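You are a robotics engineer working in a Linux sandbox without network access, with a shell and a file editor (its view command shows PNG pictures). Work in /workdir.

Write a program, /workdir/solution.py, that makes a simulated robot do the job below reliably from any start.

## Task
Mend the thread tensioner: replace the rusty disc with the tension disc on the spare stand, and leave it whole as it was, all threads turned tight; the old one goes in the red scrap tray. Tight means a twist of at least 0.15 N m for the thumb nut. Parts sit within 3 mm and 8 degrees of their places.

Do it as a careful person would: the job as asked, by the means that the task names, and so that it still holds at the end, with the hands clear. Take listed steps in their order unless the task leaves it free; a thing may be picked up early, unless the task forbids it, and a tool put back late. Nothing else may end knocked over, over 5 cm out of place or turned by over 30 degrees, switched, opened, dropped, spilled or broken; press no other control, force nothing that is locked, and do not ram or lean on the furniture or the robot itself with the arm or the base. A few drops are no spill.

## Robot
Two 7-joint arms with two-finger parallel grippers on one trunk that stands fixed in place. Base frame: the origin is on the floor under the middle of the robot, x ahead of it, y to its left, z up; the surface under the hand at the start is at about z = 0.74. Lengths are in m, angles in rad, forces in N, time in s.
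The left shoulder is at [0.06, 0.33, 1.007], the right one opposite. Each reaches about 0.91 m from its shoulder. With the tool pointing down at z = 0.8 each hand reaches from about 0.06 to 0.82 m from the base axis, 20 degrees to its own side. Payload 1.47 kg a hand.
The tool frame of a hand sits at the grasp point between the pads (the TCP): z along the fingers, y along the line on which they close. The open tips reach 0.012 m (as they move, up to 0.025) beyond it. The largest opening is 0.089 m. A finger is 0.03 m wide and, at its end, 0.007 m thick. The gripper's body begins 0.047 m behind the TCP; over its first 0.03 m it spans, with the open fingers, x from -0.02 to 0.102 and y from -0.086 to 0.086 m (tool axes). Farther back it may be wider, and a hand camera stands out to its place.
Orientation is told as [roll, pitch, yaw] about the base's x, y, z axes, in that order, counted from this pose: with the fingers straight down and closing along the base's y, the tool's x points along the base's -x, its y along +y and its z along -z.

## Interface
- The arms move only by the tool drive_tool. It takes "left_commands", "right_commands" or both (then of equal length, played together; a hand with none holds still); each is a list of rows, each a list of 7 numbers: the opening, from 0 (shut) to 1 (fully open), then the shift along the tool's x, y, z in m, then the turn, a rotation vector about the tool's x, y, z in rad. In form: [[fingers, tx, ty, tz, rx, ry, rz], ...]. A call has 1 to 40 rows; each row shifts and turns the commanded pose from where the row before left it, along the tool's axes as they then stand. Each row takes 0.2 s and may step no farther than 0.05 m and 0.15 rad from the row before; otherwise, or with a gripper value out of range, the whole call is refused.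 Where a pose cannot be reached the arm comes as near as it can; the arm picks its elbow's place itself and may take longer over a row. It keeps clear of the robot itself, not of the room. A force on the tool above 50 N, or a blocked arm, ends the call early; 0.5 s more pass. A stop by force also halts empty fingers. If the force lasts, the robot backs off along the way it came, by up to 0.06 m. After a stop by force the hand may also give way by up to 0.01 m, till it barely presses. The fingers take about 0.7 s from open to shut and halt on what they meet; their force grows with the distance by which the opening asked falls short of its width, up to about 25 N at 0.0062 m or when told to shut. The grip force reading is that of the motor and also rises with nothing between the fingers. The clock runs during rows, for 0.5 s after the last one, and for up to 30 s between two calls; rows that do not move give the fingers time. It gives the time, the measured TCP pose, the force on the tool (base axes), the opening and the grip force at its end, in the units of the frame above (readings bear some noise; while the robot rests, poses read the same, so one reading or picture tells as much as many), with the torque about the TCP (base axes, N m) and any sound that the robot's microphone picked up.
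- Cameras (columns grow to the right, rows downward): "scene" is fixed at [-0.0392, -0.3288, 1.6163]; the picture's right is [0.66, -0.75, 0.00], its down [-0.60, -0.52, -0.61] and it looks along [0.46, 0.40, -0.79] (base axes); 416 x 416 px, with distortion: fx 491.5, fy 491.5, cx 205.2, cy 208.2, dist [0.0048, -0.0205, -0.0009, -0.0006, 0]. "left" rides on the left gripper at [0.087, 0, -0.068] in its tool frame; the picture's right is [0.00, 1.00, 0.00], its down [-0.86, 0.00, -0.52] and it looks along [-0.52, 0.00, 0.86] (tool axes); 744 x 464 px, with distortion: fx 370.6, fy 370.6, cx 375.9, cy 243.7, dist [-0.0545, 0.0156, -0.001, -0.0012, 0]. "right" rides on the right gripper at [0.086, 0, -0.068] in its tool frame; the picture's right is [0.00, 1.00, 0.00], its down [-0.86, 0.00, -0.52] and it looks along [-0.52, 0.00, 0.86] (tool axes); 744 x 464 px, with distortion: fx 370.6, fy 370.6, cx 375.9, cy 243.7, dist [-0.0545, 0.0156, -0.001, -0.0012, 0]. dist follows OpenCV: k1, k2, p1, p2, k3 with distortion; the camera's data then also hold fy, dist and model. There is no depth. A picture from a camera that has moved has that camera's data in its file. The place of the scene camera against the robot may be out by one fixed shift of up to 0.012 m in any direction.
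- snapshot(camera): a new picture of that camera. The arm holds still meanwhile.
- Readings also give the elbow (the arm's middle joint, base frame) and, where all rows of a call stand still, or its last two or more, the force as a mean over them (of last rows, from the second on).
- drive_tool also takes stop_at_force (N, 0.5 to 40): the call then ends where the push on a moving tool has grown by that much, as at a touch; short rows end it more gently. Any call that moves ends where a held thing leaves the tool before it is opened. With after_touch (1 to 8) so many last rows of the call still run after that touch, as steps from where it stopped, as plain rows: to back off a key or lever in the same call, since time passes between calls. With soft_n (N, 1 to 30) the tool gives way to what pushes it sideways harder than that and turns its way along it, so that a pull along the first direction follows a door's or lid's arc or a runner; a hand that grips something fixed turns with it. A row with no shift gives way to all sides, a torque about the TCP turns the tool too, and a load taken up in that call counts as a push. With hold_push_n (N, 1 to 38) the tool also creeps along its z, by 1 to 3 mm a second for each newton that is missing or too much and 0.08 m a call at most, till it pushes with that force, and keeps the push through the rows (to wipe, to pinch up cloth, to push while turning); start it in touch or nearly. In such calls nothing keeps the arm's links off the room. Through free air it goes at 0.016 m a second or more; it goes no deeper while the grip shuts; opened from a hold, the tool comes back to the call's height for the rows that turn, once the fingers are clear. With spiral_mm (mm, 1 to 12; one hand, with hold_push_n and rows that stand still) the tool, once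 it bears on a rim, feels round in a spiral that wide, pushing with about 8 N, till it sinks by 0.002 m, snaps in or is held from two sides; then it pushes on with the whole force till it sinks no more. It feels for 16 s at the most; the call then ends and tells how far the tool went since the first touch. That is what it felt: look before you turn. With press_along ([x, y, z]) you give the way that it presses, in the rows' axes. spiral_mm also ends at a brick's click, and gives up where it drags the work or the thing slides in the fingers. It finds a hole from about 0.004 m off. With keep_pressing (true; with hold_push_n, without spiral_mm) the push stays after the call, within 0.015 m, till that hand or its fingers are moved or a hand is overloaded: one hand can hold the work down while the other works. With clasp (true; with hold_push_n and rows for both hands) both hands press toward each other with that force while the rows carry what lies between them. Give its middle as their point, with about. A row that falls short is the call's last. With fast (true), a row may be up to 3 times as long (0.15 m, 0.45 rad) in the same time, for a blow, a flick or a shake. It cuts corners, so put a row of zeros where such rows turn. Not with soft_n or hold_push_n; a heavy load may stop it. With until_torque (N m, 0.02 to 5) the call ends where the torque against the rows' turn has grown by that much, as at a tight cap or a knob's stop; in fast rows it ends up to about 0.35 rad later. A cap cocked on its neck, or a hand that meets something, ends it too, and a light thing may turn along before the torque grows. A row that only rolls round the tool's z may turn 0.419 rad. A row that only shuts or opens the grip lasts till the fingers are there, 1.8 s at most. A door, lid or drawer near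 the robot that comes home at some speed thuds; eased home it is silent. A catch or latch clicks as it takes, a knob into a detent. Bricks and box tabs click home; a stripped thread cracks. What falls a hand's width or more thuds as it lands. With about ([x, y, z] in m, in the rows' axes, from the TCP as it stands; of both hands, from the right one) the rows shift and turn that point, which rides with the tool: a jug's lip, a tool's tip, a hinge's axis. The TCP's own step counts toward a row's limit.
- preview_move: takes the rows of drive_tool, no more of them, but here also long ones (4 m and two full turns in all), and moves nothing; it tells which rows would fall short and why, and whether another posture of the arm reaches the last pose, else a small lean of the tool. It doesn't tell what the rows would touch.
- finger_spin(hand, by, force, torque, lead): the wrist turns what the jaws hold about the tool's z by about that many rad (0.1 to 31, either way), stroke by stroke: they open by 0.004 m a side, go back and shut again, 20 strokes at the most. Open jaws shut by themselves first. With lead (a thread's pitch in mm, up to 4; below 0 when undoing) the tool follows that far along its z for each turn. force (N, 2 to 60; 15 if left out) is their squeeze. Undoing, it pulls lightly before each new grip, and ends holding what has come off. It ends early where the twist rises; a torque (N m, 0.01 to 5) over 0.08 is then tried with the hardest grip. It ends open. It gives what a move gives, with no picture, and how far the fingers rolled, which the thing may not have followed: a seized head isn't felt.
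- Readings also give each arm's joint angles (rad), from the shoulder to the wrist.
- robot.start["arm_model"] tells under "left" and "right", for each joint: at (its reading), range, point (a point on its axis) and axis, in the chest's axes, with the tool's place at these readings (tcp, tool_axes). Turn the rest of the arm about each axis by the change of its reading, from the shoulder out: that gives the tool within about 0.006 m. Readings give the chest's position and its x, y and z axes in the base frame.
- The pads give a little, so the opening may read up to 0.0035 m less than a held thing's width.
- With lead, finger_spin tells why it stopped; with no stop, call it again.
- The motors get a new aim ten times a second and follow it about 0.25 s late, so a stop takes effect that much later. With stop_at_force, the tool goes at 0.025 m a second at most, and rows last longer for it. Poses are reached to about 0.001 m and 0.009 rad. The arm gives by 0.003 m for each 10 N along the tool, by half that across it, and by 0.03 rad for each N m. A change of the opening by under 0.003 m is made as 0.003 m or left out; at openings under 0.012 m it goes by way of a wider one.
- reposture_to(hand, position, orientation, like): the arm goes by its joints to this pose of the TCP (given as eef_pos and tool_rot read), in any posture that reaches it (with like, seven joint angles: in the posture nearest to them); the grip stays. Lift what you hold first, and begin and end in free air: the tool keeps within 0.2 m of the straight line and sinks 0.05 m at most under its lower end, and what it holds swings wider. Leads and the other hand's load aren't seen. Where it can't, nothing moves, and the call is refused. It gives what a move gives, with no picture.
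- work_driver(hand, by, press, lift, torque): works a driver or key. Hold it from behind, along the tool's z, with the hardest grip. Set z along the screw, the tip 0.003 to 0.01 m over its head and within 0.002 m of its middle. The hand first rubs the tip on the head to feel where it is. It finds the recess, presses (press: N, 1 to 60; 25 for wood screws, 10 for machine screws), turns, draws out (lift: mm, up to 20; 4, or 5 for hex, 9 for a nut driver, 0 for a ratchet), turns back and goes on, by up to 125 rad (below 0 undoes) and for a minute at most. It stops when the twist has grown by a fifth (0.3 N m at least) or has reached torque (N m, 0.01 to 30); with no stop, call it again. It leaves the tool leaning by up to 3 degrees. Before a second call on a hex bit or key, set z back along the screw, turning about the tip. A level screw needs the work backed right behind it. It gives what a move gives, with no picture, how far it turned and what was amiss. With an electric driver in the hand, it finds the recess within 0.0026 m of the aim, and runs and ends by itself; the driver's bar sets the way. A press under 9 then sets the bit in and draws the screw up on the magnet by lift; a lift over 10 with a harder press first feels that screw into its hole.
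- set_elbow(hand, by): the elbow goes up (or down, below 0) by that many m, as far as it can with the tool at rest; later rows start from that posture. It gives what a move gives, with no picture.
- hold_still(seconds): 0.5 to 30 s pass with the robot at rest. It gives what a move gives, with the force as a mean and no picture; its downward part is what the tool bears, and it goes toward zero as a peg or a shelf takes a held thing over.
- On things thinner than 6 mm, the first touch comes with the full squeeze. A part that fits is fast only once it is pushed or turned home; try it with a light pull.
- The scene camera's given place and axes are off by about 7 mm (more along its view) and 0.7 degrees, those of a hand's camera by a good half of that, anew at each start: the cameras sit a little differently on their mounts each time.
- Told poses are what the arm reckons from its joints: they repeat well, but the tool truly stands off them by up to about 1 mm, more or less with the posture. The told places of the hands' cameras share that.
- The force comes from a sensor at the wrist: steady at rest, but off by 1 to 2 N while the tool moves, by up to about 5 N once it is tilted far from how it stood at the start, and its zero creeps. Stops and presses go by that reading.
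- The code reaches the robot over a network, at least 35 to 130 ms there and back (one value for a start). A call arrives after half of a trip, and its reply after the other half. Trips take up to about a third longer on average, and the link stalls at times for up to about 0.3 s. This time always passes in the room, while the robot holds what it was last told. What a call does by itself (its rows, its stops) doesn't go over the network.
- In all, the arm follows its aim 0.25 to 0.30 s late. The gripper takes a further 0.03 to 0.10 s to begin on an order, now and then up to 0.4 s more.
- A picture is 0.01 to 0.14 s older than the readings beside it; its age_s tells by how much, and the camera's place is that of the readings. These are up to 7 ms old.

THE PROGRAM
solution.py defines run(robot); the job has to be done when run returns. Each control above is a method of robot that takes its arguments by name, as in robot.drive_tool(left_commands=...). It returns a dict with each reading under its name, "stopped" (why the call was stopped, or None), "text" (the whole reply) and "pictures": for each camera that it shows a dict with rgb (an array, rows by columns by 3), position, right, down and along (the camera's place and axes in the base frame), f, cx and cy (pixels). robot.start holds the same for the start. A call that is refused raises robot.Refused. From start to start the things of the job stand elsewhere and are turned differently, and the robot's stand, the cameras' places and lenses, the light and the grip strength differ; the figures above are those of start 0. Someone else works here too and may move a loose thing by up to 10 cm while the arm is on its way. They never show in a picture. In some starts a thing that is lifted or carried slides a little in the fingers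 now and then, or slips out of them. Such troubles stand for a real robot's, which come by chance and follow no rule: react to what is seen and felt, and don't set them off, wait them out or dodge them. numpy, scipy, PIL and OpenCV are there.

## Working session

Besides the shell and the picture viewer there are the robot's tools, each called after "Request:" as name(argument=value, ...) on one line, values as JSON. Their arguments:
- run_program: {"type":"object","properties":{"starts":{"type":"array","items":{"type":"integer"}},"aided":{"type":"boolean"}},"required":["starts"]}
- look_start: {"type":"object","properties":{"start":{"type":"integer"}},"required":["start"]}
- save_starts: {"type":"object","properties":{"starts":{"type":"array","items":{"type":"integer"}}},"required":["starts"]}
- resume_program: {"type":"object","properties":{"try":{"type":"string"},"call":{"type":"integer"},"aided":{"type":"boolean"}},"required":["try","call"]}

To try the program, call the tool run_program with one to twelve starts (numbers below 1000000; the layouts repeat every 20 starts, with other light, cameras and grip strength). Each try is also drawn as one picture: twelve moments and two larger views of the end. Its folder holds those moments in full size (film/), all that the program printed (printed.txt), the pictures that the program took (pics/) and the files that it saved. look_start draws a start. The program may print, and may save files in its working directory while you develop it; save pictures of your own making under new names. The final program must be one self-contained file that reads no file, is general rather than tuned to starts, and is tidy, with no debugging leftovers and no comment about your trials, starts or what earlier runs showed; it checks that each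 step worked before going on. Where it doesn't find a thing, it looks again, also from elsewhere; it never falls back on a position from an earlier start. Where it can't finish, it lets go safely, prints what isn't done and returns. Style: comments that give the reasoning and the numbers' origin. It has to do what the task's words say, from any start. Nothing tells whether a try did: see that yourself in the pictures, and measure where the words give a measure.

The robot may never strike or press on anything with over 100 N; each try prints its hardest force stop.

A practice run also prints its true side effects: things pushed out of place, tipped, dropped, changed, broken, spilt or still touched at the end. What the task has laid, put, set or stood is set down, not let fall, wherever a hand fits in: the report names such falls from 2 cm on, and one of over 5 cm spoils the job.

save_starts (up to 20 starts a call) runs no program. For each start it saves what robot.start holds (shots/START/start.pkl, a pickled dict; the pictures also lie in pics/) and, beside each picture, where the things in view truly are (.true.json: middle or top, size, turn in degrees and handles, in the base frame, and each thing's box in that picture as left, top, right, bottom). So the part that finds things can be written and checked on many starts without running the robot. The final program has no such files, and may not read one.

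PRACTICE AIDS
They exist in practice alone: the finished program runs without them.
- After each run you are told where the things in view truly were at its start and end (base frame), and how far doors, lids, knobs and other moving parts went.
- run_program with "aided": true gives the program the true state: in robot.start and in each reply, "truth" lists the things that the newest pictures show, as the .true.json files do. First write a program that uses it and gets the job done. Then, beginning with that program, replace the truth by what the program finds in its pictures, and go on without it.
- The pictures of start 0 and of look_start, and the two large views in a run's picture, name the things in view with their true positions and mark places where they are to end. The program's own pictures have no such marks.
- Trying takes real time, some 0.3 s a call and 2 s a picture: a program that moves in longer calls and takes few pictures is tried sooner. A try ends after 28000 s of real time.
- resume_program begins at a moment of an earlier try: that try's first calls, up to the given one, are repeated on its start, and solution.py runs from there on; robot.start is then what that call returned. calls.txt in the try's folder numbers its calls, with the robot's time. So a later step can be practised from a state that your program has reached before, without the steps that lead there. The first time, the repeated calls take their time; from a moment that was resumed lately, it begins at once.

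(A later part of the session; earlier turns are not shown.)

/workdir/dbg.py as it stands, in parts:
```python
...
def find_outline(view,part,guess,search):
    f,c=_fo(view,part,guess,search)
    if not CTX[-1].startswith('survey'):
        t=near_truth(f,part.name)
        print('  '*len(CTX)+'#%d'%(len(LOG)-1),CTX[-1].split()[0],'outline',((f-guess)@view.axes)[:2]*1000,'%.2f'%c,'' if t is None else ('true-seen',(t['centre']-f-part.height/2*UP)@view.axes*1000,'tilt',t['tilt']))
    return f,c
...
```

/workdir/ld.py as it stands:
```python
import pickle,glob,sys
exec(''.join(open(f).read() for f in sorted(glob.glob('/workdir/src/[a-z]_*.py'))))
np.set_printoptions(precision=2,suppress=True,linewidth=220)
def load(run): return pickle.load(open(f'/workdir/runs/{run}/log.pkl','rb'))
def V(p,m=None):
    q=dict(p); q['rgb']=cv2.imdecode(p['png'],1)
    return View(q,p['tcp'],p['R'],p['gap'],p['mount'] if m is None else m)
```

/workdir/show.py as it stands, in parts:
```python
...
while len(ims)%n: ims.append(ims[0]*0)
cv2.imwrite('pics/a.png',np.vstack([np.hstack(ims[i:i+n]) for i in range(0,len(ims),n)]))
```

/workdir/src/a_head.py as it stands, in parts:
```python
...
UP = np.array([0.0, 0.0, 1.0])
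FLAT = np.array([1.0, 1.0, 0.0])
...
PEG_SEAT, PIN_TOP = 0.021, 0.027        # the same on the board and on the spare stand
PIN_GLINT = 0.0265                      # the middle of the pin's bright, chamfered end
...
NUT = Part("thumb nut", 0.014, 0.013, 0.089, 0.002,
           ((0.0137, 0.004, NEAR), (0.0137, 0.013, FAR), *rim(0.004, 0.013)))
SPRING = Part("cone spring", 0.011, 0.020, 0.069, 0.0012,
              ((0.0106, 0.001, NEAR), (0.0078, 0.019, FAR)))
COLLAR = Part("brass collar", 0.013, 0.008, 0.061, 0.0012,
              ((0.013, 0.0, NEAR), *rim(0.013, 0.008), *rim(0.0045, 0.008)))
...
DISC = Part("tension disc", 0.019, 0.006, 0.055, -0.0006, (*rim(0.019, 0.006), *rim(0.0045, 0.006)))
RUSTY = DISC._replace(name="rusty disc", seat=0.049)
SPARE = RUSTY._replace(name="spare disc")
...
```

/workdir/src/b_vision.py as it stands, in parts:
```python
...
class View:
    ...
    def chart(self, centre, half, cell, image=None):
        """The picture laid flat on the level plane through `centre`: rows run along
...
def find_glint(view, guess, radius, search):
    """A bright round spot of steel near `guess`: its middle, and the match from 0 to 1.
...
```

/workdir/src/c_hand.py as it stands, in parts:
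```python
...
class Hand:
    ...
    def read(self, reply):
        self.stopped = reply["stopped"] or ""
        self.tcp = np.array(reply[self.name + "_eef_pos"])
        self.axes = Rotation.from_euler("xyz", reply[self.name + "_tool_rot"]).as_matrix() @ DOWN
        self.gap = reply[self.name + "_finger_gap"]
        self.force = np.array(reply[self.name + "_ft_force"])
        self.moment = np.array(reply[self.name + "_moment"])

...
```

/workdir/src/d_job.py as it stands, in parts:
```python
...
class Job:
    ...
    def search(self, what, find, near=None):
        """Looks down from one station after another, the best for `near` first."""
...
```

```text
truly, at the end (base frame, m): tension disc middle [0.429, 0.21, 0.792], turned -71.0 degrees; tension disc middle [0.43, 0.211, 0.798], turned -90.0 degrees; brass collar middle [0.43, 0.21, 0.805], turned -91.0 degrees; cone spring middle [0.43, 0.21, 0.819], turned -88.0 degrees; thumb nut middle [0.471, 0.391, 0.767], turned 113.0 degrees; spare stand middle [0.4, 0.07, 0.754], turned -78.0 degrees; peg board middle [0.43, 0.46, 0.754], turned -90.0 degrees; leaflet middle [0.746, 0.175, 0.873], turned -91.0 degrees; scrap tray middle [0.464, -0.136, 0.755], turned -70.0 degrees
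y([1.1, 0.5, 0.9]), 'tilt', 0)
      #48 visit outline [0.4 0.1] 0.70 ('true-seen', array([0.7, 0.4, 0.9]), 'tilt', 0)
        #49 check_grasp outline [-0.2  0.2] 0.56 ('true-seen', array([ 0.3, -0. ,  0.8]), 'tilt', 0)
    check_grasp tension disc (array([-0.1, -0. , 23.2]), 0.0381)
put_on_post tension disc t=513
        #50 check_grasp outline [ 0.3 -0.4] 0.51 ('true-seen', array([0.2, 0.2, 0.6]), 'tilt', 0)
    check_grasp tension disc (array([ 0.2, -0. , 23.2]), 0.0381)
      lower False [-0.6 -0.4 -0.8] [-0.1  0.4  0. ]
      lower True [ 0.3 -0.1  3.8] [-0.1  0.5  0.9]
      #51 let_go outline [-0.6 -0. ] 0.58 ('true-seen', array([0.4, 0.6, 0.9]), 'tilt', 0)
take_from_board brass collar t=532
      #52 visit outline [-1.2 -0.6] 0.75 ('true-seen', array([1. , 0.2, 0.9]), 'tilt', 0)
      #53 visit outline [0.2 0. ] 0.68 ('true-seen', array([0.8, 0.1, 0.9]), 'tilt', 0)
        #54 check_grasp outline [ 0.4 -0.6] 0.63 ('true-seen', array([0.5, 0.3, 1. ]), 'tilt', 0)
    check_grasp brass collar (array([ 0.5,  0. , 25.8]), 0.0258)
put_on_post brass collar t=553
        #55 check_grasp outline [-0.5 -0. ] 0.64 ('true-seen', array([1. , 0.6, 1.1]), 'tilt', 1)
    check_grasp brass collar (array([ 0.1,  0. , 25.8]), 0.0258)
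      lower False [-0.2  0.4  0. ] [-0.1  0.3  0.1]
      lower True [ 0.6 -0.3  3.6] [0.1 0.5 1. ]
      #56 let_go outline [-0.2 -0.3] 0.63 ('true-seen', array([0.5, 0.1, 0.9]), 'tilt', 0)
take_from_board cone spring t=573
      #57 visit outline [-0.7  0.6] 0.81 ('true-seen', array([ 0.6, -0.3,  0.9]), 'tilt', 0)
      #58 visit outline [0.2 0. ] 0.80 ('true-seen', array([ 0.4, -0.3,  0.9]), 'tilt', 0)
        #59 check_grasp outline [ 0.1 -0. ] 0.67 ('true-seen', array([ 0.7, -0.4,  1.5]), 'tilt', 0)
    check_grasp cone spring (array([ 0.1,  0. , 25.9]), 0.0204)
put_on_post cone spring t=588
        #60 check_grasp outline [-0.2  0.1] 0.72 ('true-seen', array([0.7, 0.1, 0.8]), 'tilt', 0)
    check_grasp cone spring (array([-0.1,  0. , 25.9]), 0.0204)
      lower False [ 0.   0.5 -0.3] [0.3 0.7 0.3]
      lower True [0.8 0.1 4. ] [0.  0.7 0.4]
      #61 let_go outline [ 6.1 -1. ] 0.69 ('true-seen', array([-5.8,  0.8,  0.9]), 'tilt', 0)
    !! let_go cone spring Lost the cone spring doesn't sit in its place
  !! put_on_post cone spring Lost the cone spring doesn't sit in its place
FALLEN cone spring the cone spring doesn't sit in its place tcp [430.7 210.1 889.6] 0.0354 {((0.43, 0.21, 0.819), 0)}
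Not done: fell away
END t=612 pics=63

start 7: the program ran to its end; ended at 405 s after 175 calls; force stops 0; side effects: none; picture: runs/012_start7/film.png
truly, at the start (base frame, m): tension disc middle [0.577, -0.07, 0.764], turned -117.0 degrees; tension disc middle [0.48, 0.11, 0.798], turned -90.0 degrees; brass collar middle [0.48, 0.11, 0.805], turned -90.0 degrees; cone spring middle [0.48, 0.11, 0.819], turned -90.0 degrees; thumb nut middle [0.48, 0.11, 0.835], turned -90.0 degrees; rusty disc middle [0.48, 0.11, 0.792], turned -90.0 degrees; red scrap tray top [0.419, -0.125, 0.744], turned -108.0 degrees; peg board middle [0.48, 0.36, 0.754], turned -90.0 degrees; scrap tray middle [0.419, -0.125, 0.755], turned -108.0 degrees; spare stand middle [0.568, -0.066, 0.754], turned -117.0 degrees
truly, at the end (base frame, m): felt washer middle [0.48, 0.109, 0.786], turned -90.0 degrees; tension disc middle [0.577, -0.07, 0.764], turned -117.0 degrees; brass collar middle [0.521, 0.36, 0.765], turned -58.0 degrees; thumb nut middle [0.52, 0.289, 0.767], turned 117.0 degrees; rusty disc middle [0.418, -0.119, 0.747], turned -113.0 degrees; red scrap tray top [0.418, -0.121, 0.744], turned -108.0 degrees; scrap tray middle [0.418, -0.121, 0.755], turned -108.0 degrees; spare stand middle [0.568, -0.066, 0.754], turned -117.0 degrees; leaflet middle [0.773, 0.031, 0.873], turned -100.0 degrees
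1] 0.77
        #19 check_grasp outline [-0.2  0.3] 0.67 ('true-seen', array([ 0.7, -0. ,  0.3]), 'tilt', 0)
    check_grasp cone spring (array([-1.1, -0. , 25.7]), 0.0195)
      lower False [-0.2  0.4 -0.1] [-0.1  0.2 -0.3]
      lower True [-0.5  1.   4.1] [ 0.2 -0.2 -0.1]
      #20 let_go outline [0.  0.5] 0.80 ('true-seen', array([0.4, 0.1, 0.3]), 'tilt', 0)
take_from_post brass collar t=302
        #21 check_grasp outline [ 0.5 -0. ] 0.66 ('true-seen', array([-0.3, -0.7,  0.8]), 'tilt', 0)
    check_grasp brass collar (array([ 0.4,  0. , 26.2]), 0.0256)
put_on_board brass collar t=314
      #22 pin [0.1 1.2] 0.85
      #23 pin [-0.3  0.1] 0.78
        #24 check_grasp outline [-0.1  0.1] 0.58 ('true-seen', array([-0.6, -0.5,  0.7]), 'tilt', 0)
    check_grasp brass collar (array([ 0.3,  0. , 26.2]), 0.0256)
      lower False [ 0.8 -0.6  0. ] [-0.3 -0.2 -0.6]
      lower True [ 1.4 -0.8  4.1] [-0.5  0.4 -0.1]
      #25 let_go outline [-0.2 -0.5] 0.72 ('true-seen', array([-0.5, -0.4,  0.3]), 'tilt', 0)
take_from_post tension disc t=334
        #26 check_grasp outline [ 0.5 -0. ] 0.55 ('true-seen', array([-0.4, -0.3,  0.8]), 'tilt', 0)
    check_grasp tension disc (array([ 0.8,  0. , 23.6]), 0.0376)
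put_on_board tension disc t=348
      #27 pin [-0.6  1.3] 0.87
      #28 pin [ 0.2 -0.6] 0.72
        #29 check_grasp outline [-0.3  0.2] 0.49 ('true-seen', array([-0.3, -0.7, -0.1]), 'tilt', 0)
    check_grasp tension disc (array([ 0.5,  0. , 23.6]), 0.0376)
      lower False [ 0.1  0.8 -0.5] [-0.1 -0.1 -0.8]
      lower True [0.6 0.3 3.9] [ 0.  -0.1  0.1]
      #30 let_go outline [-0.4 -0.5] 0.81 ('true-seen', array([-0.6, -0.5,  0.3]), 'tilt', 0)
take_from_post rusty disc t=369
        #31 check_grasp outline [0.1 0.3] 0.66 ('true-seen', array([-0.1, -0.7,  0.1]), 'tilt', 0)
    check_grasp rusty disc (array([ 0.5,  0. , 24.1]), 0.0376)
put_in_tray rusty disc t=385
      #33 check_grasp outline [0.3 0.1] 0.64 ('true-seen', array([-0.2, -0.4, -0.2]), 'tilt', 0)
  check_grasp rusty disc (array([ 0.9,  0. , 24.1]), 0.0376)
    lower False [ 0.8 -0.6  2.9] [ 0.9 -0.6  3. ]
      #34 let_go outline [0.2 5. ] 0.60 ('true-seen', array([-0.1, -0.1,  0.3]), 'tilt', 0)
    !! let_go rusty disc Lost the rusty disc doesn't sit in its place
  !! put_in_tray rusty disc Lost the rusty disc doesn't sit in its place
FALLEN rusty disc the rusty disc doesn't sit in its place tcp [ 418.7 -123.8  891.6] 0.0517 {((0.418, -0.119, 0.747), 0)}
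Not done: fell away
END t=405 pics=36

start 8: the program ran to its end; ended at 795 s after 331 calls; force stops 0; side effects: none; picture: runs/012_start8/film.png
truly, at the start (base frame, m): tension disc middle [0.543, -0.139, 0.764], turned -98.0 degrees; tension disc middle [0.43, 0.06, 0.798], turned -90.0 degrees; brass collar middle [0.43, 0.06, 0.805], turned -90.0 degrees; cone spring middle [0.43, 0.06, 0.819], turned -90.0 degrees; thumb nut middle [0.43, 0.06, 0.835], turned -90.0 degrees; rusty disc middle [0.43, 0.06, 0.792], turned -90.0 degrees; red scrap tray top [0.359, -0.185, 0.744], turned -91.0 degrees; scrap tray middle [0.359, -0.185, 0.755], turned -91.0 degrees; spare stand middle [0.533, -0.138, 0.754], turned -98.0 degrees; peg board middle [0.43, 0.31, 0.754], turned -90.0 degrees; leaflet middle [0.742, 0.153, 0.873], turned -81.0 degrees
truly, at the end (base frame, m): tension disc middle [0.43, 0.06, 0.792], turned -73.0 degrees; tension disc middle [0.431, 0.06, 0.798], turned -90.0 degrees; brass collar middle [0.431, 0.06, 0.805], turned -90.0 degrees; cone spring middle [0.43, 0.059, 0.819], turned -98.0 degrees; thumb nut middle [0.43, 0.06, 0.835], turned 68.0 degrees; rusty disc middle [0.361, -0.187, 0.747], turned -113.0 degrees; red scrap tray top [0.359, -0.185, 0.744], turned -91.0 degrees; spare stand middle [0.533, -0.138, 0.754], turned -98.0 degrees; peg board middle [0.43, 0.31, 0.754], turned -90.0 degrees; scrap tray middle [0.359, -0.185, 0.755], turned -91.0 degrees; leaflet middle [0.742, 0.153, 0.873], turned -81.0 degrees
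utline [-0.8 -0.6] 0.72 ('true-seen', array([ 0.2, -0.1,  0.2]), 'tilt', 0)
      #53 visit outline [0.3 0. ] 0.64 ('true-seen', array([-0.1, -0.1,  0.2]), 'tilt', 0)
        #54 check_grasp outline [-0.3 -0.1] 0.67 ('true-seen', array([0.3, 0.1, 0.6]), 'tilt', 0)
    check_grasp brass collar (array([ 0.2, -0. , 26. ]), 0.0252)
put_on_post brass collar t=552
        #55 check_grasp outline [-0.2  0.1] 0.68 ('true-seen', array([0.4, 0. , 0.4]), 'tilt', 0)
    check_grasp brass collar (array([-0.1, -0. , 26. ]), 0.0252)
      lower False [ 0.2  0.2 -0.4] [ 0.1 -0.4  0.2]
      lower True [0.9 0.1 3.7] [ 0.2 -0.2  0.9]
      #56 let_go outline [-0.4 -0.2] 0.58 ('true-seen', array([-0.3, -0.2,  0.2]), 'tilt', 0)
take_from_board cone spring t=568
      #57 visit outline [0.1 0.4] 0.80 ('true-seen', array([ 0.6, -0.8,  0.2]), 'tilt', 0)
      #58 visit outline [-0.1 -0. ] 0.72 ('true-seen', array([ 0.7, -0.8,  0.2]), 'tilt', 0)
        #59 check_grasp outline [-0.2  0.4] 0.74 ('true-seen', array([ 0.6, -0.2,  0.2]), 'tilt', 0)
    check_grasp cone spring (array([ 0. , -0. , 25.4]), 0.0197)
put_on_post cone spring t=588
        #60 check_grasp outline [0.1 0.2] 0.71 ('true-seen', array([ 0.7, -0.2, -0.2]), 'tilt', 0)
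    check_grasp cone spring (array([ 0.1, -0. , 25.4]), 0.0197)
      lower False [-0.4 -0.  -0.6] [ 0.1 -0.4  0.7]
      lower True [ 0.4 -0.4  3.7] [-0.1 -0.3  1.2]
      #61 let_go outline [-0.3 -0.2] 0.59 ('true-seen', array([ 0.9, -0.8,  0.2]), 'tilt', 0)
take_from_board thumb nut t=605
      #62 visit outline [-1.1 -0.1] 0.67 ('true-seen', array([ 0.2, -0.1,  0.7]), 'tilt', 0)
      #63 visit outline [-0.1 -0.2] 0.73 ('true-seen', array([0.3, 0. , 0.7]), 'tilt', 0)
        #64 check_grasp outline [ 0.1 -0. ] 0.75 ('true-seen', array([ 0.1, -0.4,  0.2]), 'tilt', 0)
    check_grasp thumb nut (array([-0.4,  0. , 27.3]), 0.0271)
put_on_post thumb nut t=625
        #65 check_grasp outline [-0.3 -0.3] 0.80 ('true-seen', array([ 0.1, -0.2,  0.6]), 'tilt', 0)
    check_grasp thumb nut (array([-0.7,  0. , 27.3]), 0.0271)
      lower False [-0.   0.1 -0.4] [-0.3 -0.3  0.7]
      lower True [ 0.3 -0.   4.6] [-0.2 -0.1  1.2]
  spin  (array([429.1,  60.1, 859.9]), 0.0413, 19.373, '')
  spin  (array([430.9,  59.6, 857. ]), 0.0413, 15.708, '')
  spin  (array([430.6,  60.8, 856.3]), 0.0413, 2.339, 'the twist at the wrist rose to the torque asked for')
      #66 let_go outline [0.7 0.2] 0.80 ('true-seen', array([-0.3, -0.1,  0.7]), 'tilt', 0)
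END t=794 pics=67

start 9: the program ran to its end; ended at 784 s after 315 calls; force stops 0; side effects: none; picture: runs/012_start9/film.png
truly, at the start (base frame, m): tension disc middle [0.553, 0.01, 0.764], turned -101.0 degrees; tension disc middle [0.48, 0.16, 0.798], turned -90.0 degrees; brass collar middle [0.48, 0.16, 0.805], turned -90.0 degrees; cone spring middle [0.48, 0.16, 0.819], turned -90.0 degrees; thumb nut middle [0.48, 0.16, 0.835], turned -90.0 degrees; rusty disc middle [0.48, 0.16, 0.792], turned -90.0 degrees; red scrap tray top [0.395, -0.135, 0.744], turned -63.0 degrees; peg board middle [0.48, 0.41, 0.754], turned -90.0 degrees; scrap tray middle [0.395, -0.135, 0.755], turned -63.0 degrees; spare stand middle [0.543, 0.012, 0.754], turned -101.0 degrees; leaflet middle [0.789, 0.18, 0.873], turned -85.0 degrees
truly, at the end (base frame, m): tension disc middle [0.481, 0.16, 0.792], turned -90.0 degrees; tension disc middle [0.481, 0.16, 0.798], turned -91.0 degrees; brass collar middle [0.481, 0.16, 0.805], turned -90.0 degrees; cone spring middle [0.48, 0.159, 0.819], turned -82.0 degrees; thumb nut middle [0.48, 0.16, 0.835], turned 73.0 degrees; spare stand middle [0.543, 0.012, 0.754], turned -101.0 degrees; peg board middle [0.48, 0.41, 0.754], turned -90.0 degrees; leaflet middle [0.789, 0.18, 0.873], turned -85.0 degrees
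,  0.2, -0.6]), 'tilt', 0)
    check_grasp brass collar (array([ 0.1, -0. , 26. ]), 0.026)
put_on_post brass collar t=526
        #52 check_grasp outline [-0.6  0.1] 0.60 ('true-seen', array([ 0.9, -0.5, -0.7]), 'tilt', 0)
    check_grasp brass collar (array([-0.4, -0. , 26. ]), 0.026)
      lower False [ 0.3  0.1 -0.4] [ 0.  -0.3  0. ]
      lower True [ 0.2  0.1 22.6] [ 0.2 -0.1  0.4]
    feel_for_hole  (array([480.9, 160.4, 826.4]), ['the left tool went since the first touch: [0.0007, 0.0011, -0.0193]', 'stopped in row 3 (left hand): it sank and bears again, or is held from'])
      lower True [ 0.2 -0.2  3.5] [-0.1  0.1  0.3]
      #53 let_go outline [-0.7  0.1] 0.54 ('true-seen', array([-0.2, -0.4, -0.1]), 'tilt', 0)
take_from_board cone spring t=548
      #54 visit outline [0.4 0.1] 0.76 ('true-seen', array([ 0.1, -0.5, -0.1]), 'tilt', 0)
      #55 visit outline [-0.2  0.1] 0.75 ('true-seen', array([ 0.3, -0.6, -0.1]), 'tilt', 0)
        #56 check_grasp outline [-0.7 -0.1] 0.68 ('true-seen', array([ 1.3, -0.4, -0.3]), 'tilt', 0)
    check_grasp cone spring (array([-1.,  0., 26.]), 0.0196)
put_on_post cone spring t=565
        #57 check_grasp outline [0.5 0. ] 0.64 ('true-seen', array([ 1. , -0.7, -0. ]), 'tilt', 0)
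    check_grasp cone spring (array([-0.4,  0. , 26. ]), 0.0196)
      lower False [-0.1  0.1 -0.4] [0.  0.  0.1]
      lower True [0.6 0.2 3.6] [-0.1  0.   0.6]
      #58 let_go outline [-0.5 -0.1] 0.61 ('true-seen', array([ 0.9, -0.6, -0.1]), 'tilt', 0)
take_from_board thumb nut t=580
      #59 visit outline [-0.1 -0.7] 0.60 ('true-seen', array([0.1, 0.7, 0.4]), 'tilt', 0)
      #60 visit outline [-0.4 -0. ] 0.62 ('true-seen', array([0.5, 0.8, 0.4]), 'tilt', 0)
        #61 check_grasp outline [0.5 0.1] 0.67 ('true-seen', array([ 0.1,  0.1, -0.9]), 'tilt', 0)
    check_grasp thumb nut (array([ 1.4,  0. , 27.6]), 0.0279)
put_on_post thumb nut t=601
        #62 check_grasp outline [-0.4  0.1] 0.72 ('true-seen', array([ 0.2, -0.1,  0.1]), 'tilt', 0)
    check_grasp thumb nut (array([ 1. ,  0. , 27.6]), 0.0279)
      lower False [-0.4 -0.3 -0.1] [-0.3 -0.1  0.1]
      lower True [-0.2 -0.2  4.5] [ 0.2 -0.3  0.4]
  spin  (array([479.6, 159.7, 860.3]), 0.042, 16.232, '')
  spin  (array([480.1, 159.5, 857.7]), 0.042, 15.708, '')
  spin  (array([480. , 159.6, 855.6]), 0.0425, 5.393, 'the twist at the wrist rose to the torque asked for')
      #63 let_go outline [ 0.2 -0. ] 0.78 ('true-seen', array([-0.3,  0.2,  0.4]), 'tilt', 0)
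END t=783 pics=64

start 10: the program ran to its end; ended at 812 s after 339 calls; force stops 0; side effects: none; picture: runs/012_start10/film.png
truly, at the start (base frame, m): tension disc middle [0.635, -0.174, 0.764], turned -103.0 degrees; tension disc middle [0.53, 0.06, 0.798], turned -90.0 degrees; brass collar middle [0.53, 0.06, 0.805], turned -90.0 degrees; cone spring middle [0.53, 0.06, 0.819], turned -90.0 degrees; thumb nut middle [0.53, 0.06, 0.835], turned -90.0 degrees; rusty disc middle [0.53, 0.06, 0.792], turned -90.0 degrees; red scrap tray top [0.417, -0.211, 0.744], turned -94.0 degrees; peg board middle [0.53, 0.31, 0.754], turned -90.0 degrees; scrap tray middle [0.417, -0.211, 0.755], turned -94.0 degrees; leaflet middle [0.761, 0.156, 0.873], turned -97.0 degrees; spare stand middle [0.625, -0.172, 0.754], turned -103.0 degrees
truly, at the end (base frame, m): tension disc middle [0.53, 0.06, 0.792], turned -79.0 degrees; tension disc middle [0.531, 0.06, 0.798], turned -106.0 degrees; brass collar middle [0.53, 0.059, 0.805], turned -86.0 degrees; cone spring middle [0.529, 0.059, 0.819], turned -91.0 degrees; thumb nut middle [0.53, 0.06, 0.835], turned 72.0 degrees; leaflet middle [0.761, 0.156, 0.873], turned -97.0 degrees; peg board middle [0.53, 0.31, 0.754], turned -90.0 degrees; scrap tray middle [0.417, -0.211, 0.755], turned -94.0 degrees
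r t=556
      #56 visit outline [ 0.1 -0.2] 0.69 ('true-seen', array([-0.3,  0.2,  0.1]), 'tilt', 0)
      #57 visit outline [0.1 0.3] 0.60 ('true-seen', array([-0.4, -0.1,  0.1]), 'tilt', 0)
        #58 check_grasp outline [-0.3 -0.1] 0.63 ('true-seen', array([0.8, 0.2, 0.2]), 'tilt', 0)
    check_grasp brass collar (array([-0.2, -0. , 26.6]), 0.0257)
put_on_post brass collar t=571
        #59 check_grasp outline [-0.2  0.4] 0.61 ('true-seen', array([ 0.4, -0.5, -0.1]), 'tilt', 0)
    check_grasp brass collar (array([-0.4, -0. , 26.6]), 0.0257)
      lower False [ 0.4  0.6 -0.1] [0.6 0.6 0.2]
      lower True [ 0.9 -0.2  3.4] [0.3 0.6 1. ]
      #60 let_go outline [ 0.1 -0.1] 0.57 ('true-seen', array([ 0.3, -0.5,  0.1]), 'tilt', 0)
take_from_board cone spring t=591
      #61 visit outline [-0.3 -0.2] 0.78 ('true-seen', array([0. , 0.1, 0.1]), 'tilt', 0)
      #62 visit outline [0. 1.] 0.77 ('true-seen', array([-0. , -0.9,  0.1]), 'tilt', 0)
        #63 check_grasp outline [-0.6  0.5] 0.72 ('true-seen', array([ 0.7, -0.4,  0.4]), 'tilt', 0)
    check_grasp cone spring (array([-0.3, -0. , 27. ]), 0.0192)
put_on_post cone spring t=610
        #64 check_grasp outline [-0.5  0.3] 0.70 ('true-seen', array([ 1.5,  0.1, -0.5]), 'tilt', 0)
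    check_grasp cone spring (array([-0.8, -0. , 27. ]), 0.0192)
      lower False [-0.2  0.   0.2] [0.5 0.2 0.6]
      lower True [0.4 0.  3.7] [0.2 0.3 1.3]
      #65 let_go outline [ 0.5 -0.2] 0.67 ('true-seen', array([ 0.8, -0. ,  0.1]), 'tilt', 0)
take_from_board thumb nut t=623
      #66 visit outline [-0.8  0.2] 0.60 ('true-seen', array([-0.9,  0.2,  0.6]), 'tilt', 0)
      #67 visit outline [-0.5  0.6] 0.67 ('true-seen', array([-0.4, -0.3,  0.6]), 'tilt', 0)
        #68 check_grasp outline [0.1 0.6] 0.68 ('true-seen', array([ 0.5, -0.4,  0.4]), 'tilt', 0)
    check_grasp thumb nut (array([-0.2, -0. , 26.7]), 0.0273)
put_on_post thumb nut t=641
        #69 check_grasp outline [0.  0.1] 0.71 ('true-seen', array([0.7, 0.4, 0.2]), 'tilt', 0)
    check_grasp thumb nut (array([-0.2, -0. , 26.7]), 0.0273)
      lower False [ 0.1 -0.1  0. ] [0.4 0.5 0.9]
      lower True [0.2 0.3 4.6] [0.7 0.  1.2]
  spin  (array([529.8,  59.4, 860.4]), 0.0413, 16.232, '')
  spin  (array([529.5,  59.3, 858.2]), 0.0413, 16.232, '')
  spin  (array([530.2,  60.2, 857.3]), 0.0413, 5.376, 'the twist at the wrist rose to the torque asked for')
      #70 let_go outline [0.5 0.3] 0.78 ('true-seen', array([-0.7, -0. ,  0.6]), 'tilt', 0)
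END t=812 pics=71

start 13: the program ran to its end; ended at 479 s after 218 calls; force stops 0; side effects: none; picture: runs/012_start13/film.png
truly, at the start (base frame, m): tension disc middle [0.644, -0.139, 0.764], turned -92.0 degrees; tension disc middle [0.58, 0.06, 0.798], turned -90.0 degrees; brass collar middle [0.58, 0.06, 0.805], turned -90.0 degrees; cone spring middle [0.58, 0.06, 0.819], turned -90.0 degrees; thumb nut middle [0.58, 0.06, 0.835], turned -90.0 degrees; rusty disc middle [0.58, 0.06, 0.792], turned -90.0 degrees; red scrap tray top [0.452, -0.247, 0.744], turned -75.0 degrees; scrap tray middle [0.452, -0.247, 0.755], turned -75.0 degrees; spare stand middle [0.634, -0.139, 0.754], turned -92.0 degrees
truly, at the end (base frame, m): tension disc middle [0.644, -0.139, 0.764], turned -92.0 degrees; rusty disc middle [0.448, -0.251, 0.747], turned -115.0 degrees; red scrap tray top [0.449, -0.25, 0.744], turned -75.0 degrees; scrap tray middle [0.449, -0.25, 0.755], turned -75.0 degrees; spare stand middle [0.634, -0.139, 0.754], turned -92.0 degrees; leaflet middle [0.835, -0.053, 0.873], turned -93.0 degrees; peg board middle [0.58, 0.309, 0.754], turned -91.0 degrees
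spring (array([-0.5,  0. , 26.2]), 0.0197)
      lower False [ 0.9  0.9 -1.2] [0.3 0.4 0. ]
      lower True [1.2 0.8 4. ] [0.2 0.3 0.5]
      #23 let_go outline [0.4 0.5] 0.80 ('true-seen', array([0.6, 0.5, 1. ]), 'tilt', 0)
take_from_post brass collar t=318
        #24 check_grasp outline [0.3 0.3] 0.65 ('true-seen', array([0.6, 0.3, 0.7]), 'tilt', 0)
    check_grasp brass collar (array([ 0.4, -0. , 25.7]), 0.0257)
put_on_board brass collar t=333
      #25 pin [ 1.9 -0.1] 0.82
      #26 pin [0.1 0. ] 0.74
        #27 check_grasp outline [0.4 0.1] 0.63 ('true-seen', array([0.4, 0.5, 0.6]), 'tilt', 0)
    check_grasp brass collar (array([ 0.8, -0. , 25.7]), 0.0257)
      lower False [-0.1 -0.4 -0.6] [0.1 0.6 0. ]
      lower True [ 0.5 -0.2  4.1] [0.2 0.3 0.5]
      #28 let_go outline [-0.5 -0.7] 0.74 ('true-seen', array([1.1, 0.2, 1. ]), 'tilt', 0)
take_from_post tension disc t=354
        #29 check_grasp outline [ 0.9 -0.1] 0.56 ('true-seen', array([0.1, 0.3, 0.9]), 'tilt', 0)
    check_grasp tension disc (array([ 1. , -0. , 23.5]), 0.0377)
put_on_board tension disc t=371
      #30 pin [2.5 0. ] 0.86
      #31 pin [0.1 0.1] 0.81
        #32 check_grasp outline [-0.   0.3] 0.47 ('true-seen', array([ 0.3, -0.2,  0.8]), 'tilt', 1)
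    check_grasp tension disc (array([ 0.9, -0. , 23.5]), 0.0377)
      lower False [-0.3  0.7 -1.1] [ 0.1  0.5 -0.2]
      lower True [0.3 0.9 3.9] [-0.1  0.5  0.4]
      #33 let_go outline [-0.4 -0.7] 0.82 ('true-seen', array([0.2, 0.4, 1. ]), 'tilt', 0)
      lower True [-0.2  0.1 12.6] [-0.4 -0.2  0.6]
  feel_post  [1.1 0.8 0.6]
calibrate  ('right', array([ 0.6,  5.8,  0.9, -3.4,  2.5,  5.9]), array([580.8,  59.6, 740.6]))
take_from_post rusty disc t=442
        #41 check_grasp outline [ 0.4 -0.2] 0.66 ('true-seen', array([0.6, 0.5, 0.3]), 'tilt', 0)
    check_grasp rusty disc (array([ 0.7, -0. , 23.9]), 0.0367)
put_in_tray rusty disc t=458
      #43 check_grasp outline [-0.2 -0.3] 0.64 ('true-seen', array([0.1, 0.9, 1.1]), 'tilt', 0)
  check_grasp rusty disc (array([ 0.5, -0. , 23.9]), 0.0367)
    lower False [0.7 0.2 3.1] [-0.8 -0.5  3.1]
      #44 let_go outline [ 0.4 -5.3] 0.65 ('true-seen', array([0.3, 0.5, 0.6]), 'tilt', 0)
    !! let_go rusty disc Lost the rusty disc doesn't sit in its place
  !! put_in_tray rusty disc Lost the rusty disc doesn't sit in its place
FALLEN rusty disc the rusty disc doesn't sit in its place tcp [ 452.1 -248.3  891.4] 0.0521 {((0.448, -0.251, 0.747), 0)}
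Not done: fell away
END t=479 pics=46
```

```bash
cd /workdir && grep -n -B4 -A3 -E "FALLEN|HEARD" runs/012_start{2,9,10,13,0,5,8}/printed.txt | grep -v "lower \|check_grasp.*array(\[.*\]), 0" | cut -c10-190 | head -70; echo; grep -c survey runs/012_start*/printed.txt | tr '\n' ' '; echo; grep -h -E "check_grasp outline" runs/012_start*/printed.txt | python3 -c "
import sys,re
for l in sys.stdin:
    n=[float(x) for x in re.findall(r'-?\d+\.\d*',l)]
    t=int(l.split(\"'tilt',\")[1].strip(' )\n')) if 'tilt' in l else -1
    if abs(n[0])>1.3 or t>1 or n[2]<0.45 or len(n)>5 and abs(n[5])>1.6: print(l.strip())
"
```

```text
start2/printed.txt-82-      #50 visit outline [-1.4  0. ] 0.81 ('true-seen', array([ 0.1, -0.8,  0.8]), 'tilt', 0)
start2/printed.txt-83-      #51 visit outline [-0.2 -0.2] 0.75 ('true-seen', array([ 0.3, -0.5,  0.8]), 'tilt', 0)
start2/printed.txt-84-    !! take tension disc Lost it slipped out of the fingers
start2/printed.txt-85-  !! take_from_board tension disc Lost it slipped out of the fingers
start2/printed.txt:86:FALLEN tension disc it slipped out of the fingers tcp [471.3 431.7 824.5] 0.0 {((0.43, 0.11, 0.792), 0), ((0.47, 0.431, 0.764), 0)}
start2/printed.txt-87-take_from_board tension disc t=530
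start2/printed.txt-88-      #53 visit outline [0.3 0.8] 0.82 ('true-seen', array([ 0.5, -0.4,  0.8]), 'tilt', 0)
start2/printed.txt-89-      #54 visit outline [0.1 0. ] 0.75 ('true-seen', array([ 0.4, -0.5,  0.8]), 'tilt', 0)

start9/printed.txt-74-      #41 visit outline [-1.7 -0.5] 0.70 ('true-seen', array([ 0.1,  0. , -0.1]), 'tilt', 0)
start9/printed.txt-75-      #42 visit outline [0.3 0.1] 0.65 ('true-seen', array([-0.2, -0.1, -0.1]), 'tilt', 0)
start9/printed.txt-76-    !! take tension disc Lost it slipped out of the fingers
start9/printed.txt-77-  !! take_from_board tension disc Lost it slipped out of the fingers
start9/printed.txt:78:FALLEN tension disc it slipped out of the fingers tcp [520.3 481.1 867.6] 0.0 {((0.481, 0.16, 0.792), 0), ((0.521, 0.481, 0.764), 0)}
start9/printed.txt-79-take_from_board tension disc t=470
start9/printed.txt-80-      #44 visit outline [-0.5  0.5] 0.71 ('true-seen', array([ 0.3, -0.6, -0.1]), 'tilt', 0)
start9/printed.txt-81-      #45 visit outline [ 0.5 -0. ] 0.64 ('true-seen', array([-0.3, -0.6, -0.1]), 'tilt', 0)

start10/printed.txt-77-      #48 visit outline [-0.   0.1] 0.78 ('true-seen', array([ 0.4, -0.4,  0.1]), 'tilt', 0)
start10/printed.txt-78-      #49 visit outline [0.2 0.2] 0.72 ('true-seen', array([ 0.2, -0.6,  0.1]), 'tilt', 0)
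start10/printed.txt-79-    !! take tension disc Lost it slipped out of the fingers
start10/printed.txt-80-  !! take_from_board tension disc Lost it slipped out of the fingers
start10/printed.txt:81:FALLEN tension disc it slipped out of the fingers tcp [569.5 379.7 848.2] 0.0051 {((0.57, 0.38, 0.764), 0), ((0.53, 0.06, 0.792), 0)}
start10/printed.txt-82-take_from_board tension disc t=519
start10/printed.txt-83-      #51 visit outline [-0.4  0.1] 0.78 ('true-seen', array([-0.2, -0.2,  0.1]), 'tilt', 0)
start10/printed.txt-84-      #52 visit outline [-0.  0.] 0.73 ('true-seen', array([-0.2, -0.2,  0.1]), 'tilt', 0)

start13/printed.txt-68-      #44 let_go outline [ 0.4 -5.3] 0.65 ('true-seen', array([0.3, 0.5, 0.6]), 'tilt', 0)
start13/printed.txt-69-    !! let_go rusty disc Lost the rusty disc doesn't sit in its place
start13/printed.txt-70-  !! put_in_tray rusty disc Lost the rusty disc doesn't sit in its place
start13/printed.txt:71:FALLEN rusty disc the rusty disc doesn't sit in its place tcp [ 452.1 -248.3  891.4] 0.0521 {((0.448, -0.251, 0.747), 0)}
start13/printed.txt-72-Not done: fell away
start13/printed.txt-73-END t=479 pics=46

runs/012_start0/printed.txt:3 runs/012_start1/printed.txt:3 runs/012_start10/printed.txt:3 runs/012_start13/printed.txt:4 runs/012_start2/printed.txt:4 runs/012_start3/printed.txt:3 runs/012_start4/printed.txt:3 runs/012_start5/printed.txt:3 runs/012_start6/printed.txt:3 runs/012_start7/printed.txt:3 runs/012_start8/printed.txt:3 runs/012_start9/printed.txt:3 
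#12 check_grasp outline [-1.7 -0.3] 0.80 ('true-seen', array([ 1.8,  0.5, -0.8]), 'tilt', 0)
#17 check_grasp outline [-1.6  0.2] 0.69 ('true-seen', array([ 2.2,  0.2, -0.9]), 'tilt', 0)
#11 check_grasp outline [ 1.8 -0.1] 0.79 ('true-seen', array([-2.1, -1.1,  3.3]), 'tilt', 0)
#14 check_grasp outline [ 0.5 -0.1] 0.63 ('true-seen', array([-1.3, -0.7,  2.5]), 'tilt', 0)
#32 check_grasp outline [1.6 0. ] 0.47 ('true-seen', array([-1.5, -0.3,  2.7]), 'tilt', 0)
#34 check_grasp outline [1.5 0.2] 0.62 ('true-seen', array([-0.4, -1.2,  1.2]), 'tilt', 0)
#11 check_grasp outline [3.3 0.6] 0.74 ('true-seen', array([-3. , -0.7,  3.1]), 'tilt', 0)
#14 check_grasp outline [-0.5  0.3] 0.68 ('true-seen', array([-2. , -0.5,  3.4]), 'tilt', 0)
#12 check_grasp outline [2.1 0.1] 0.78 ('true-seen', array([-2.9, -0.7,  3. ]), 'tilt', 0)
#15 check_grasp outline [0.  0.1] 0.69 ('true-seen', array([-1.8, -0.4,  2.8]), 'tilt', 0)
#11 check_grasp outline [ 2.2 -0. ] 0.80 ('true-seen', array([-2. , -0. ,  2.4]), 'tilt', 0)
#14 check_grasp outline [-1. -0.] 0.70 ('true-seen', array([-1. , -0.1,  2. ]), 'tilt', 1)
#11 check_grasp outline [0.6 0.1] 0.81 ('true-seen', array([-0.8, -0. ,  2.8]), 'tilt', 1)
#14 check_grasp outline [-0.1  0. ] 0.71 ('true-seen', array([-0.3,  0.6,  3. ]), 'tilt', 1)
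#11 check_grasp outline [ 2.2 -0.3] 0.77 ('true-seen', array([-2.1, -0. ,  2.1]), 'tilt', 0)
#14 check_grasp outline [-0.2 -0.4] 0.73 ('true-seen', array([-1.6, -0.2,  2.5]), 'tilt', 0)
```

```bash
cd /workdir && for s in 2 13; do grep -n -B3 -A3 "survey" runs/012_start$s/printed.txt | tail -8 | cut -c1-150; done; python3 - <<'E'
import re,glob,collections,numpy as np
np.set_printoptions(precision=2,suppress=True,linewidth=200)
D=collections.defaultdict(list)
for f in glob.glob('/workdir/runs/012_start*/printed.txt'):
    ctx='';off=None
    for l in open(f):
        if l[0] not in ' #' and ' t=' in l: ctx=l.split(' t=')[0]
        m=re.search(r'#\d+ (\w+) outline \[(.*?)\] ([\d.]+) \(.true-seen., array\(\[(.*?)\]',l)
        if m:
            k=(m[1] if m[1]=='check_grasp' else m[1]+' '+ctx.split()[0], ctx.split()[-1] if 'disc' not in ctx else ' '.join(ctx.split()[-2:]))
            D[k].append([*map(float,m[2].split()),float(m[3]),*map(float,m[4].split(','))])
        m=re.search(r'#\d+ pin .* ([\d.]+)$',l)
        if m: D[('pin','')].append([0,0,float(m[1]),0,0,0])
for k in sorted(D):
    a=np.array(D[k]); print(k,len(a),'score min/med',a[:,2].min(),np.median(a[:,2]).round(2),'true-seen med',np.median(a[:,3:],0),'sd',a[:,3:].std(0))
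E
```

```text
--
48-put_on_board tension disc t=357
49-      #27 pin [4.3 4. ] 0.84
50-      #28 pin None 0.65
51:    survey peg board [467.8 289.5 740.8]
52-      #30 pin [2.2 1.8] 0.85
53-      #31 pin [-0.2 -1.1] 0.66
54-        #32 check_grasp outline [1.6 0. ] 0.47 ('true-seen', array([-1.5, -0.3,  2.7]), 'tilt', 0)
--
12-  check_grasp thumb nut (array([-0.5,  0. , 26.9]), 0.0271)
13-put_on_board thumb nut t=254
14-      #13 pin None 0.54
15:    survey peg board [618.1 237.9 741. ]
16-      #15 pin [2.6 1.5] 0.85
17-      #16 pin [-0.1 -0. ] 0.80
18-        #17 check_grasp outline [-1.6  0.2] 0.69 ('true-seen', array([ 2.2,  0.2, -0.9]), 'tilt', 0)
('check_grasp', 'collar') 34 score min/med 0.56 0.63 true-seen med [0.4 0.  0.6] sd [0.65 0.43 0.56]
('check_grasp', 'nut') 36 score min/med 0.63 0.74 true-seen med [ 0.2  -0.1   0.45] sd [1.29 0.53 1.5 ]
('check_grasp', 'rusty disc') 18 score min/med 0.58 0.64 true-seen med [-0.2  -0.35  0.25] sd [0.31 0.52 0.55]
('check_grasp', 'spare disc') 14 score min/med 0.5 0.69 true-seen med [-0.35 -0.25  0.5 ] sd [0.53 0.44 0.5 ]
('check_grasp', 'spring') 34 score min/med 0.61 0.69 true-seen med [ 0.8 -0.2  0.4] sd [0.58 0.41 0.48]
('check_grasp', 'tension disc') 34 score min/med 0.46 0.52 true-seen med [-0.05 -0.1   0.3 ] sd [0.57 0.44 0.56]
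('let_go put_in_tray', 'rusty disc') 9 score min/med 0.58 0.64 true-seen med [ 0.2 -0.1  0.5] sd [0.55 0.26 0.37]
('let_go put_on_board', 'collar') 10 score min/med 0.66 0.74 true-seen med [0.25 0.   0.4 ] sd [0.75 0.48 0.36]
('let_go put_on_board', 'nut') 12 score min/med 0.52 0.68 true-seen med [ 0.45 -0.05 -0.05] sd [0.63 0.67 0.32]
('let_go put_on_board', 'spring') 10 score min/med 0.77 0.8 true-seen med [ 0.2  -0.25  0.4 ] sd [0.69 0.47 0.36]
('let_go put_on_board', 'tension disc') 10 score min/med 0.7 0.82 true-seen med [0.15 0.15 0.4 ] sd [0.94 0.43 0.36]
('let_go put_on_post', 'collar') 7 score min/med 0.54 0.58 true-seen med [ 0.1 -0.3  0.2] sd [0.31 0.31 0.35]
('let_go put_on_post', 'nut') 6 score min/med 0.78 0.8 true-seen med [-0.5  -0.05  0.65] sd [0.25 0.12 0.3 ]
('let_go put_on_post', 'spare disc') 7 score min/med 0.52 0.63 true-seen med [-0.5 -0.5  0.5] sd [0.51 0.22 0.44]
('let_go put_on_post', 'spring') 7 score min/med 0.59 0.67 true-seen med [ 0.8 -0.1  0.2] sd [2.31 0.52 0.35]
('let_go put_on_post', 'tension disc') 7 score min/med 0.5 0.57 true-seen med [-0.4  0.1  0.5] sd [0.48 0.48 1.94]
('pin', '') 87 score min/med 0.54 0.84 true-seen med [0. 0. 0.] sd [0. 0. 0.]
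('visit take_from_board', 'collar') 14 score min/med 0.6 0.68 true-seen med [ 0.35 -0.1   0.2 ] sd [0.39 0.39 0.35]
('visit take_from_board', 'nut') 12 score min/med 0.6 0.67 true-seen med [0.25 0.2  0.65] sd [0.42 0.45 0.3 ]
('visit take_from_board', 'spring') 14 score min/med 0.72 0.78 true-seen med [ 0.35 -0.4   0.2 ] sd [0.48 0.4  0.35]
('visit take_from_board', 'tension disc') 20 score min/med 0.64 0.75 true-seen med [ 0.25 -0.2   0.15] sd [0.51 0.45 0.37]
('visit take_from_stand', 'spare disc') 14 score min/med 0.77 0.85 true-seen med [-0.4  -0.25  0.5 ] sd [0.59 0.42 0.44]
```

```bash
cd /workdir && cat > t13.py <<'E'
from ld import *
ims=[]
for run,idx in (('012_start2',(27,28,31)),('012_start13',(13,15,16)),('012_start1',(27,28)),('012_start7',(27,28)),('012_start5',(23,28))):
    L=load(run)
    for i in idx:
        p=L[i]; v=V(p); c=p['tcp']*FLAT+(0.7405+PIN_GLINT)*UP
        g,s=find_glint(v,c,0.003,0.012)
        im=np.clip(v.chart(g,0.02,0.00015)[...,::-1]*1.4,0,255).astype(np.uint8).copy()
        cv2.putText(im,f"{run[4:]} {i} {s:.2f} {((g-c)[:2]*1000).round(1)}",(3,14),0,0.42,(0,255,255),1); ims.append(im)
cv2.imwrite('pics/a.png',np.vstack([np.hstack(ims[i:i+6]) for i in (0,6)]))
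E
python3 t13.py
```

```text
(no output)
```

View /workdir/pics/a.png

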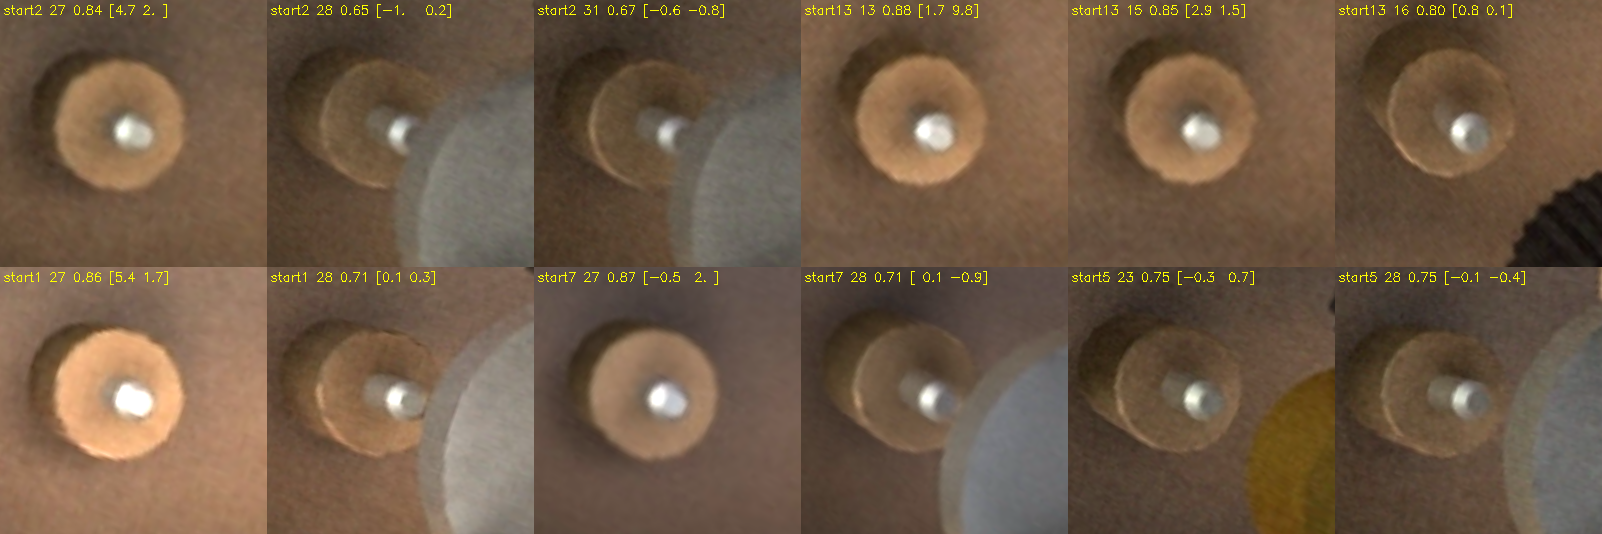

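```bash
cd /workdir && cat > t14.py <<'E'
from ld import *
import collections,json,re
P={p.name:p for p in (NUT,SPRING,COLLAR,DISC,RUSTY,SPARE)}
D=collections.defaultdict(list); C=collections.defaultdict(list)
for s in (0,2,5,6,8,9,10):
    L=load(f'012_start{s}'); txt=open(f'runs/012_start{s}/printed.txt').read()
    post={m[0]:np.array([float(x) for x in m[1].split(',')])/1000 for m in re.findall(r"calibrate  \('(\w+)', array\(.*?\), array\(\[(.*?)\]",txt)}
    for p in L:
        a=p['tag'].split(' ',1); pp=post[p['hand']]; v=V(p)
        near=np.linalg.norm((p['tcp']-pp)[:2])<0.01
        if a[0]=='check_grasp' and near and p['tcp'][2]>0.885:
            part=P[a[1]]; D['absent post',a[1]].append(find_outline(v,part,pp+part.seat*UP,0.003)[1])
        if a[0]=='let_go' and near:
            part=P[a[1]]; D['there post',a[1]].append(find_outline(v,part,pp+part.seat*UP,0.003)[1])
        if a[0]=='visit' and a[1]=='peg board' and p['gap']<0.039 and p['tcp'][2]>0.885:
            c=p['tcp']*FLAT+(pp[2]+PEG_SEAT)*UP
            if find_glint(v,c+0.0055*UP,0.003,0.01)[1]>0.8 and not any(np.linalg.norm((t['centre']-c))<0.02 for t in p['truth']):
                for part in (NUT,SPRING,COLLAR,DISC): D['absent peg',part.name].append(find_outline(v,part,c,0.01)[1])
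        if a[0]=='let_go' and not near and a[1]!='rusty disc':
            c=p['tcp']*FLAT+(pp[2]+PIN_GLINT)*UP
            D['pin with',a[1]].append(find_glint(v,c,0.003,0.01)[1])
        if a[0]=='visit' and p['tcp'][2]>0.885:
            c=p['tcp']*FLAT+(pp[2]+PIN_GLINT)*UP+[-0.035,-0.0,0]
            D['pin nothing',''].append(find_glint(v,c,0.003,0.01)[1])
for k in sorted(D): a=np.array(D[k]); print(k,len(a),np.percentile(a,[0,50,90,100]))
E
python3 t14.py
```

```text
('absent peg', 'brass collar') 29 [0.34 0.39 0.41 0.42]
('absent peg', 'cone spring') 29 [0.37 0.43 0.46 0.47]
('absent peg', 'tension disc') 29 [0.33 0.38 0.41 0.44]
('absent peg', 'thumb nut') 29 [0.32 0.37 0.39 0.41]
('absent post', 'brass collar') 14 [0.25 0.29 0.3  0.3 ]
('absent post', 'cone spring') 14 [0.41 0.48 0.52 0.53]
('absent post', 'rusty disc') 7 [0.24 0.27 0.32 0.33]
('absent post', 'tension disc') 7 [0.34 0.36 0.38 0.38]
('absent post', 'thumb nut') 13 [0.44 0.52 0.57 0.63]
('pin nothing', '') 66 [0.23 0.37 0.46 0.54]
('pin with', 'brass collar') 7 [0.66 0.74 0.78 0.79]
('pin with', 'cone spring') 7 [0.42 0.5  0.6  0.64]
('pin with', 'tension disc') 7 [0.27 0.28 0.3  0.32]
('pin with', 'thumb nut') 7 [0.46 0.54 0.6  0.67]
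('there post', 'brass collar') 7 [0.54 0.58 0.61 0.63]
('there post', 'cone spring') 7 [0.59 0.67 0.69 0.72]
('there post', 'spare disc') 7 [0.52 0.63 0.64 0.65]
('there post', 'tension disc') 7 [0.5  0.57 0.59 0.61]
('there post', 'thumb nut') 6 [0.78 0.8  0.81 0.81]
```

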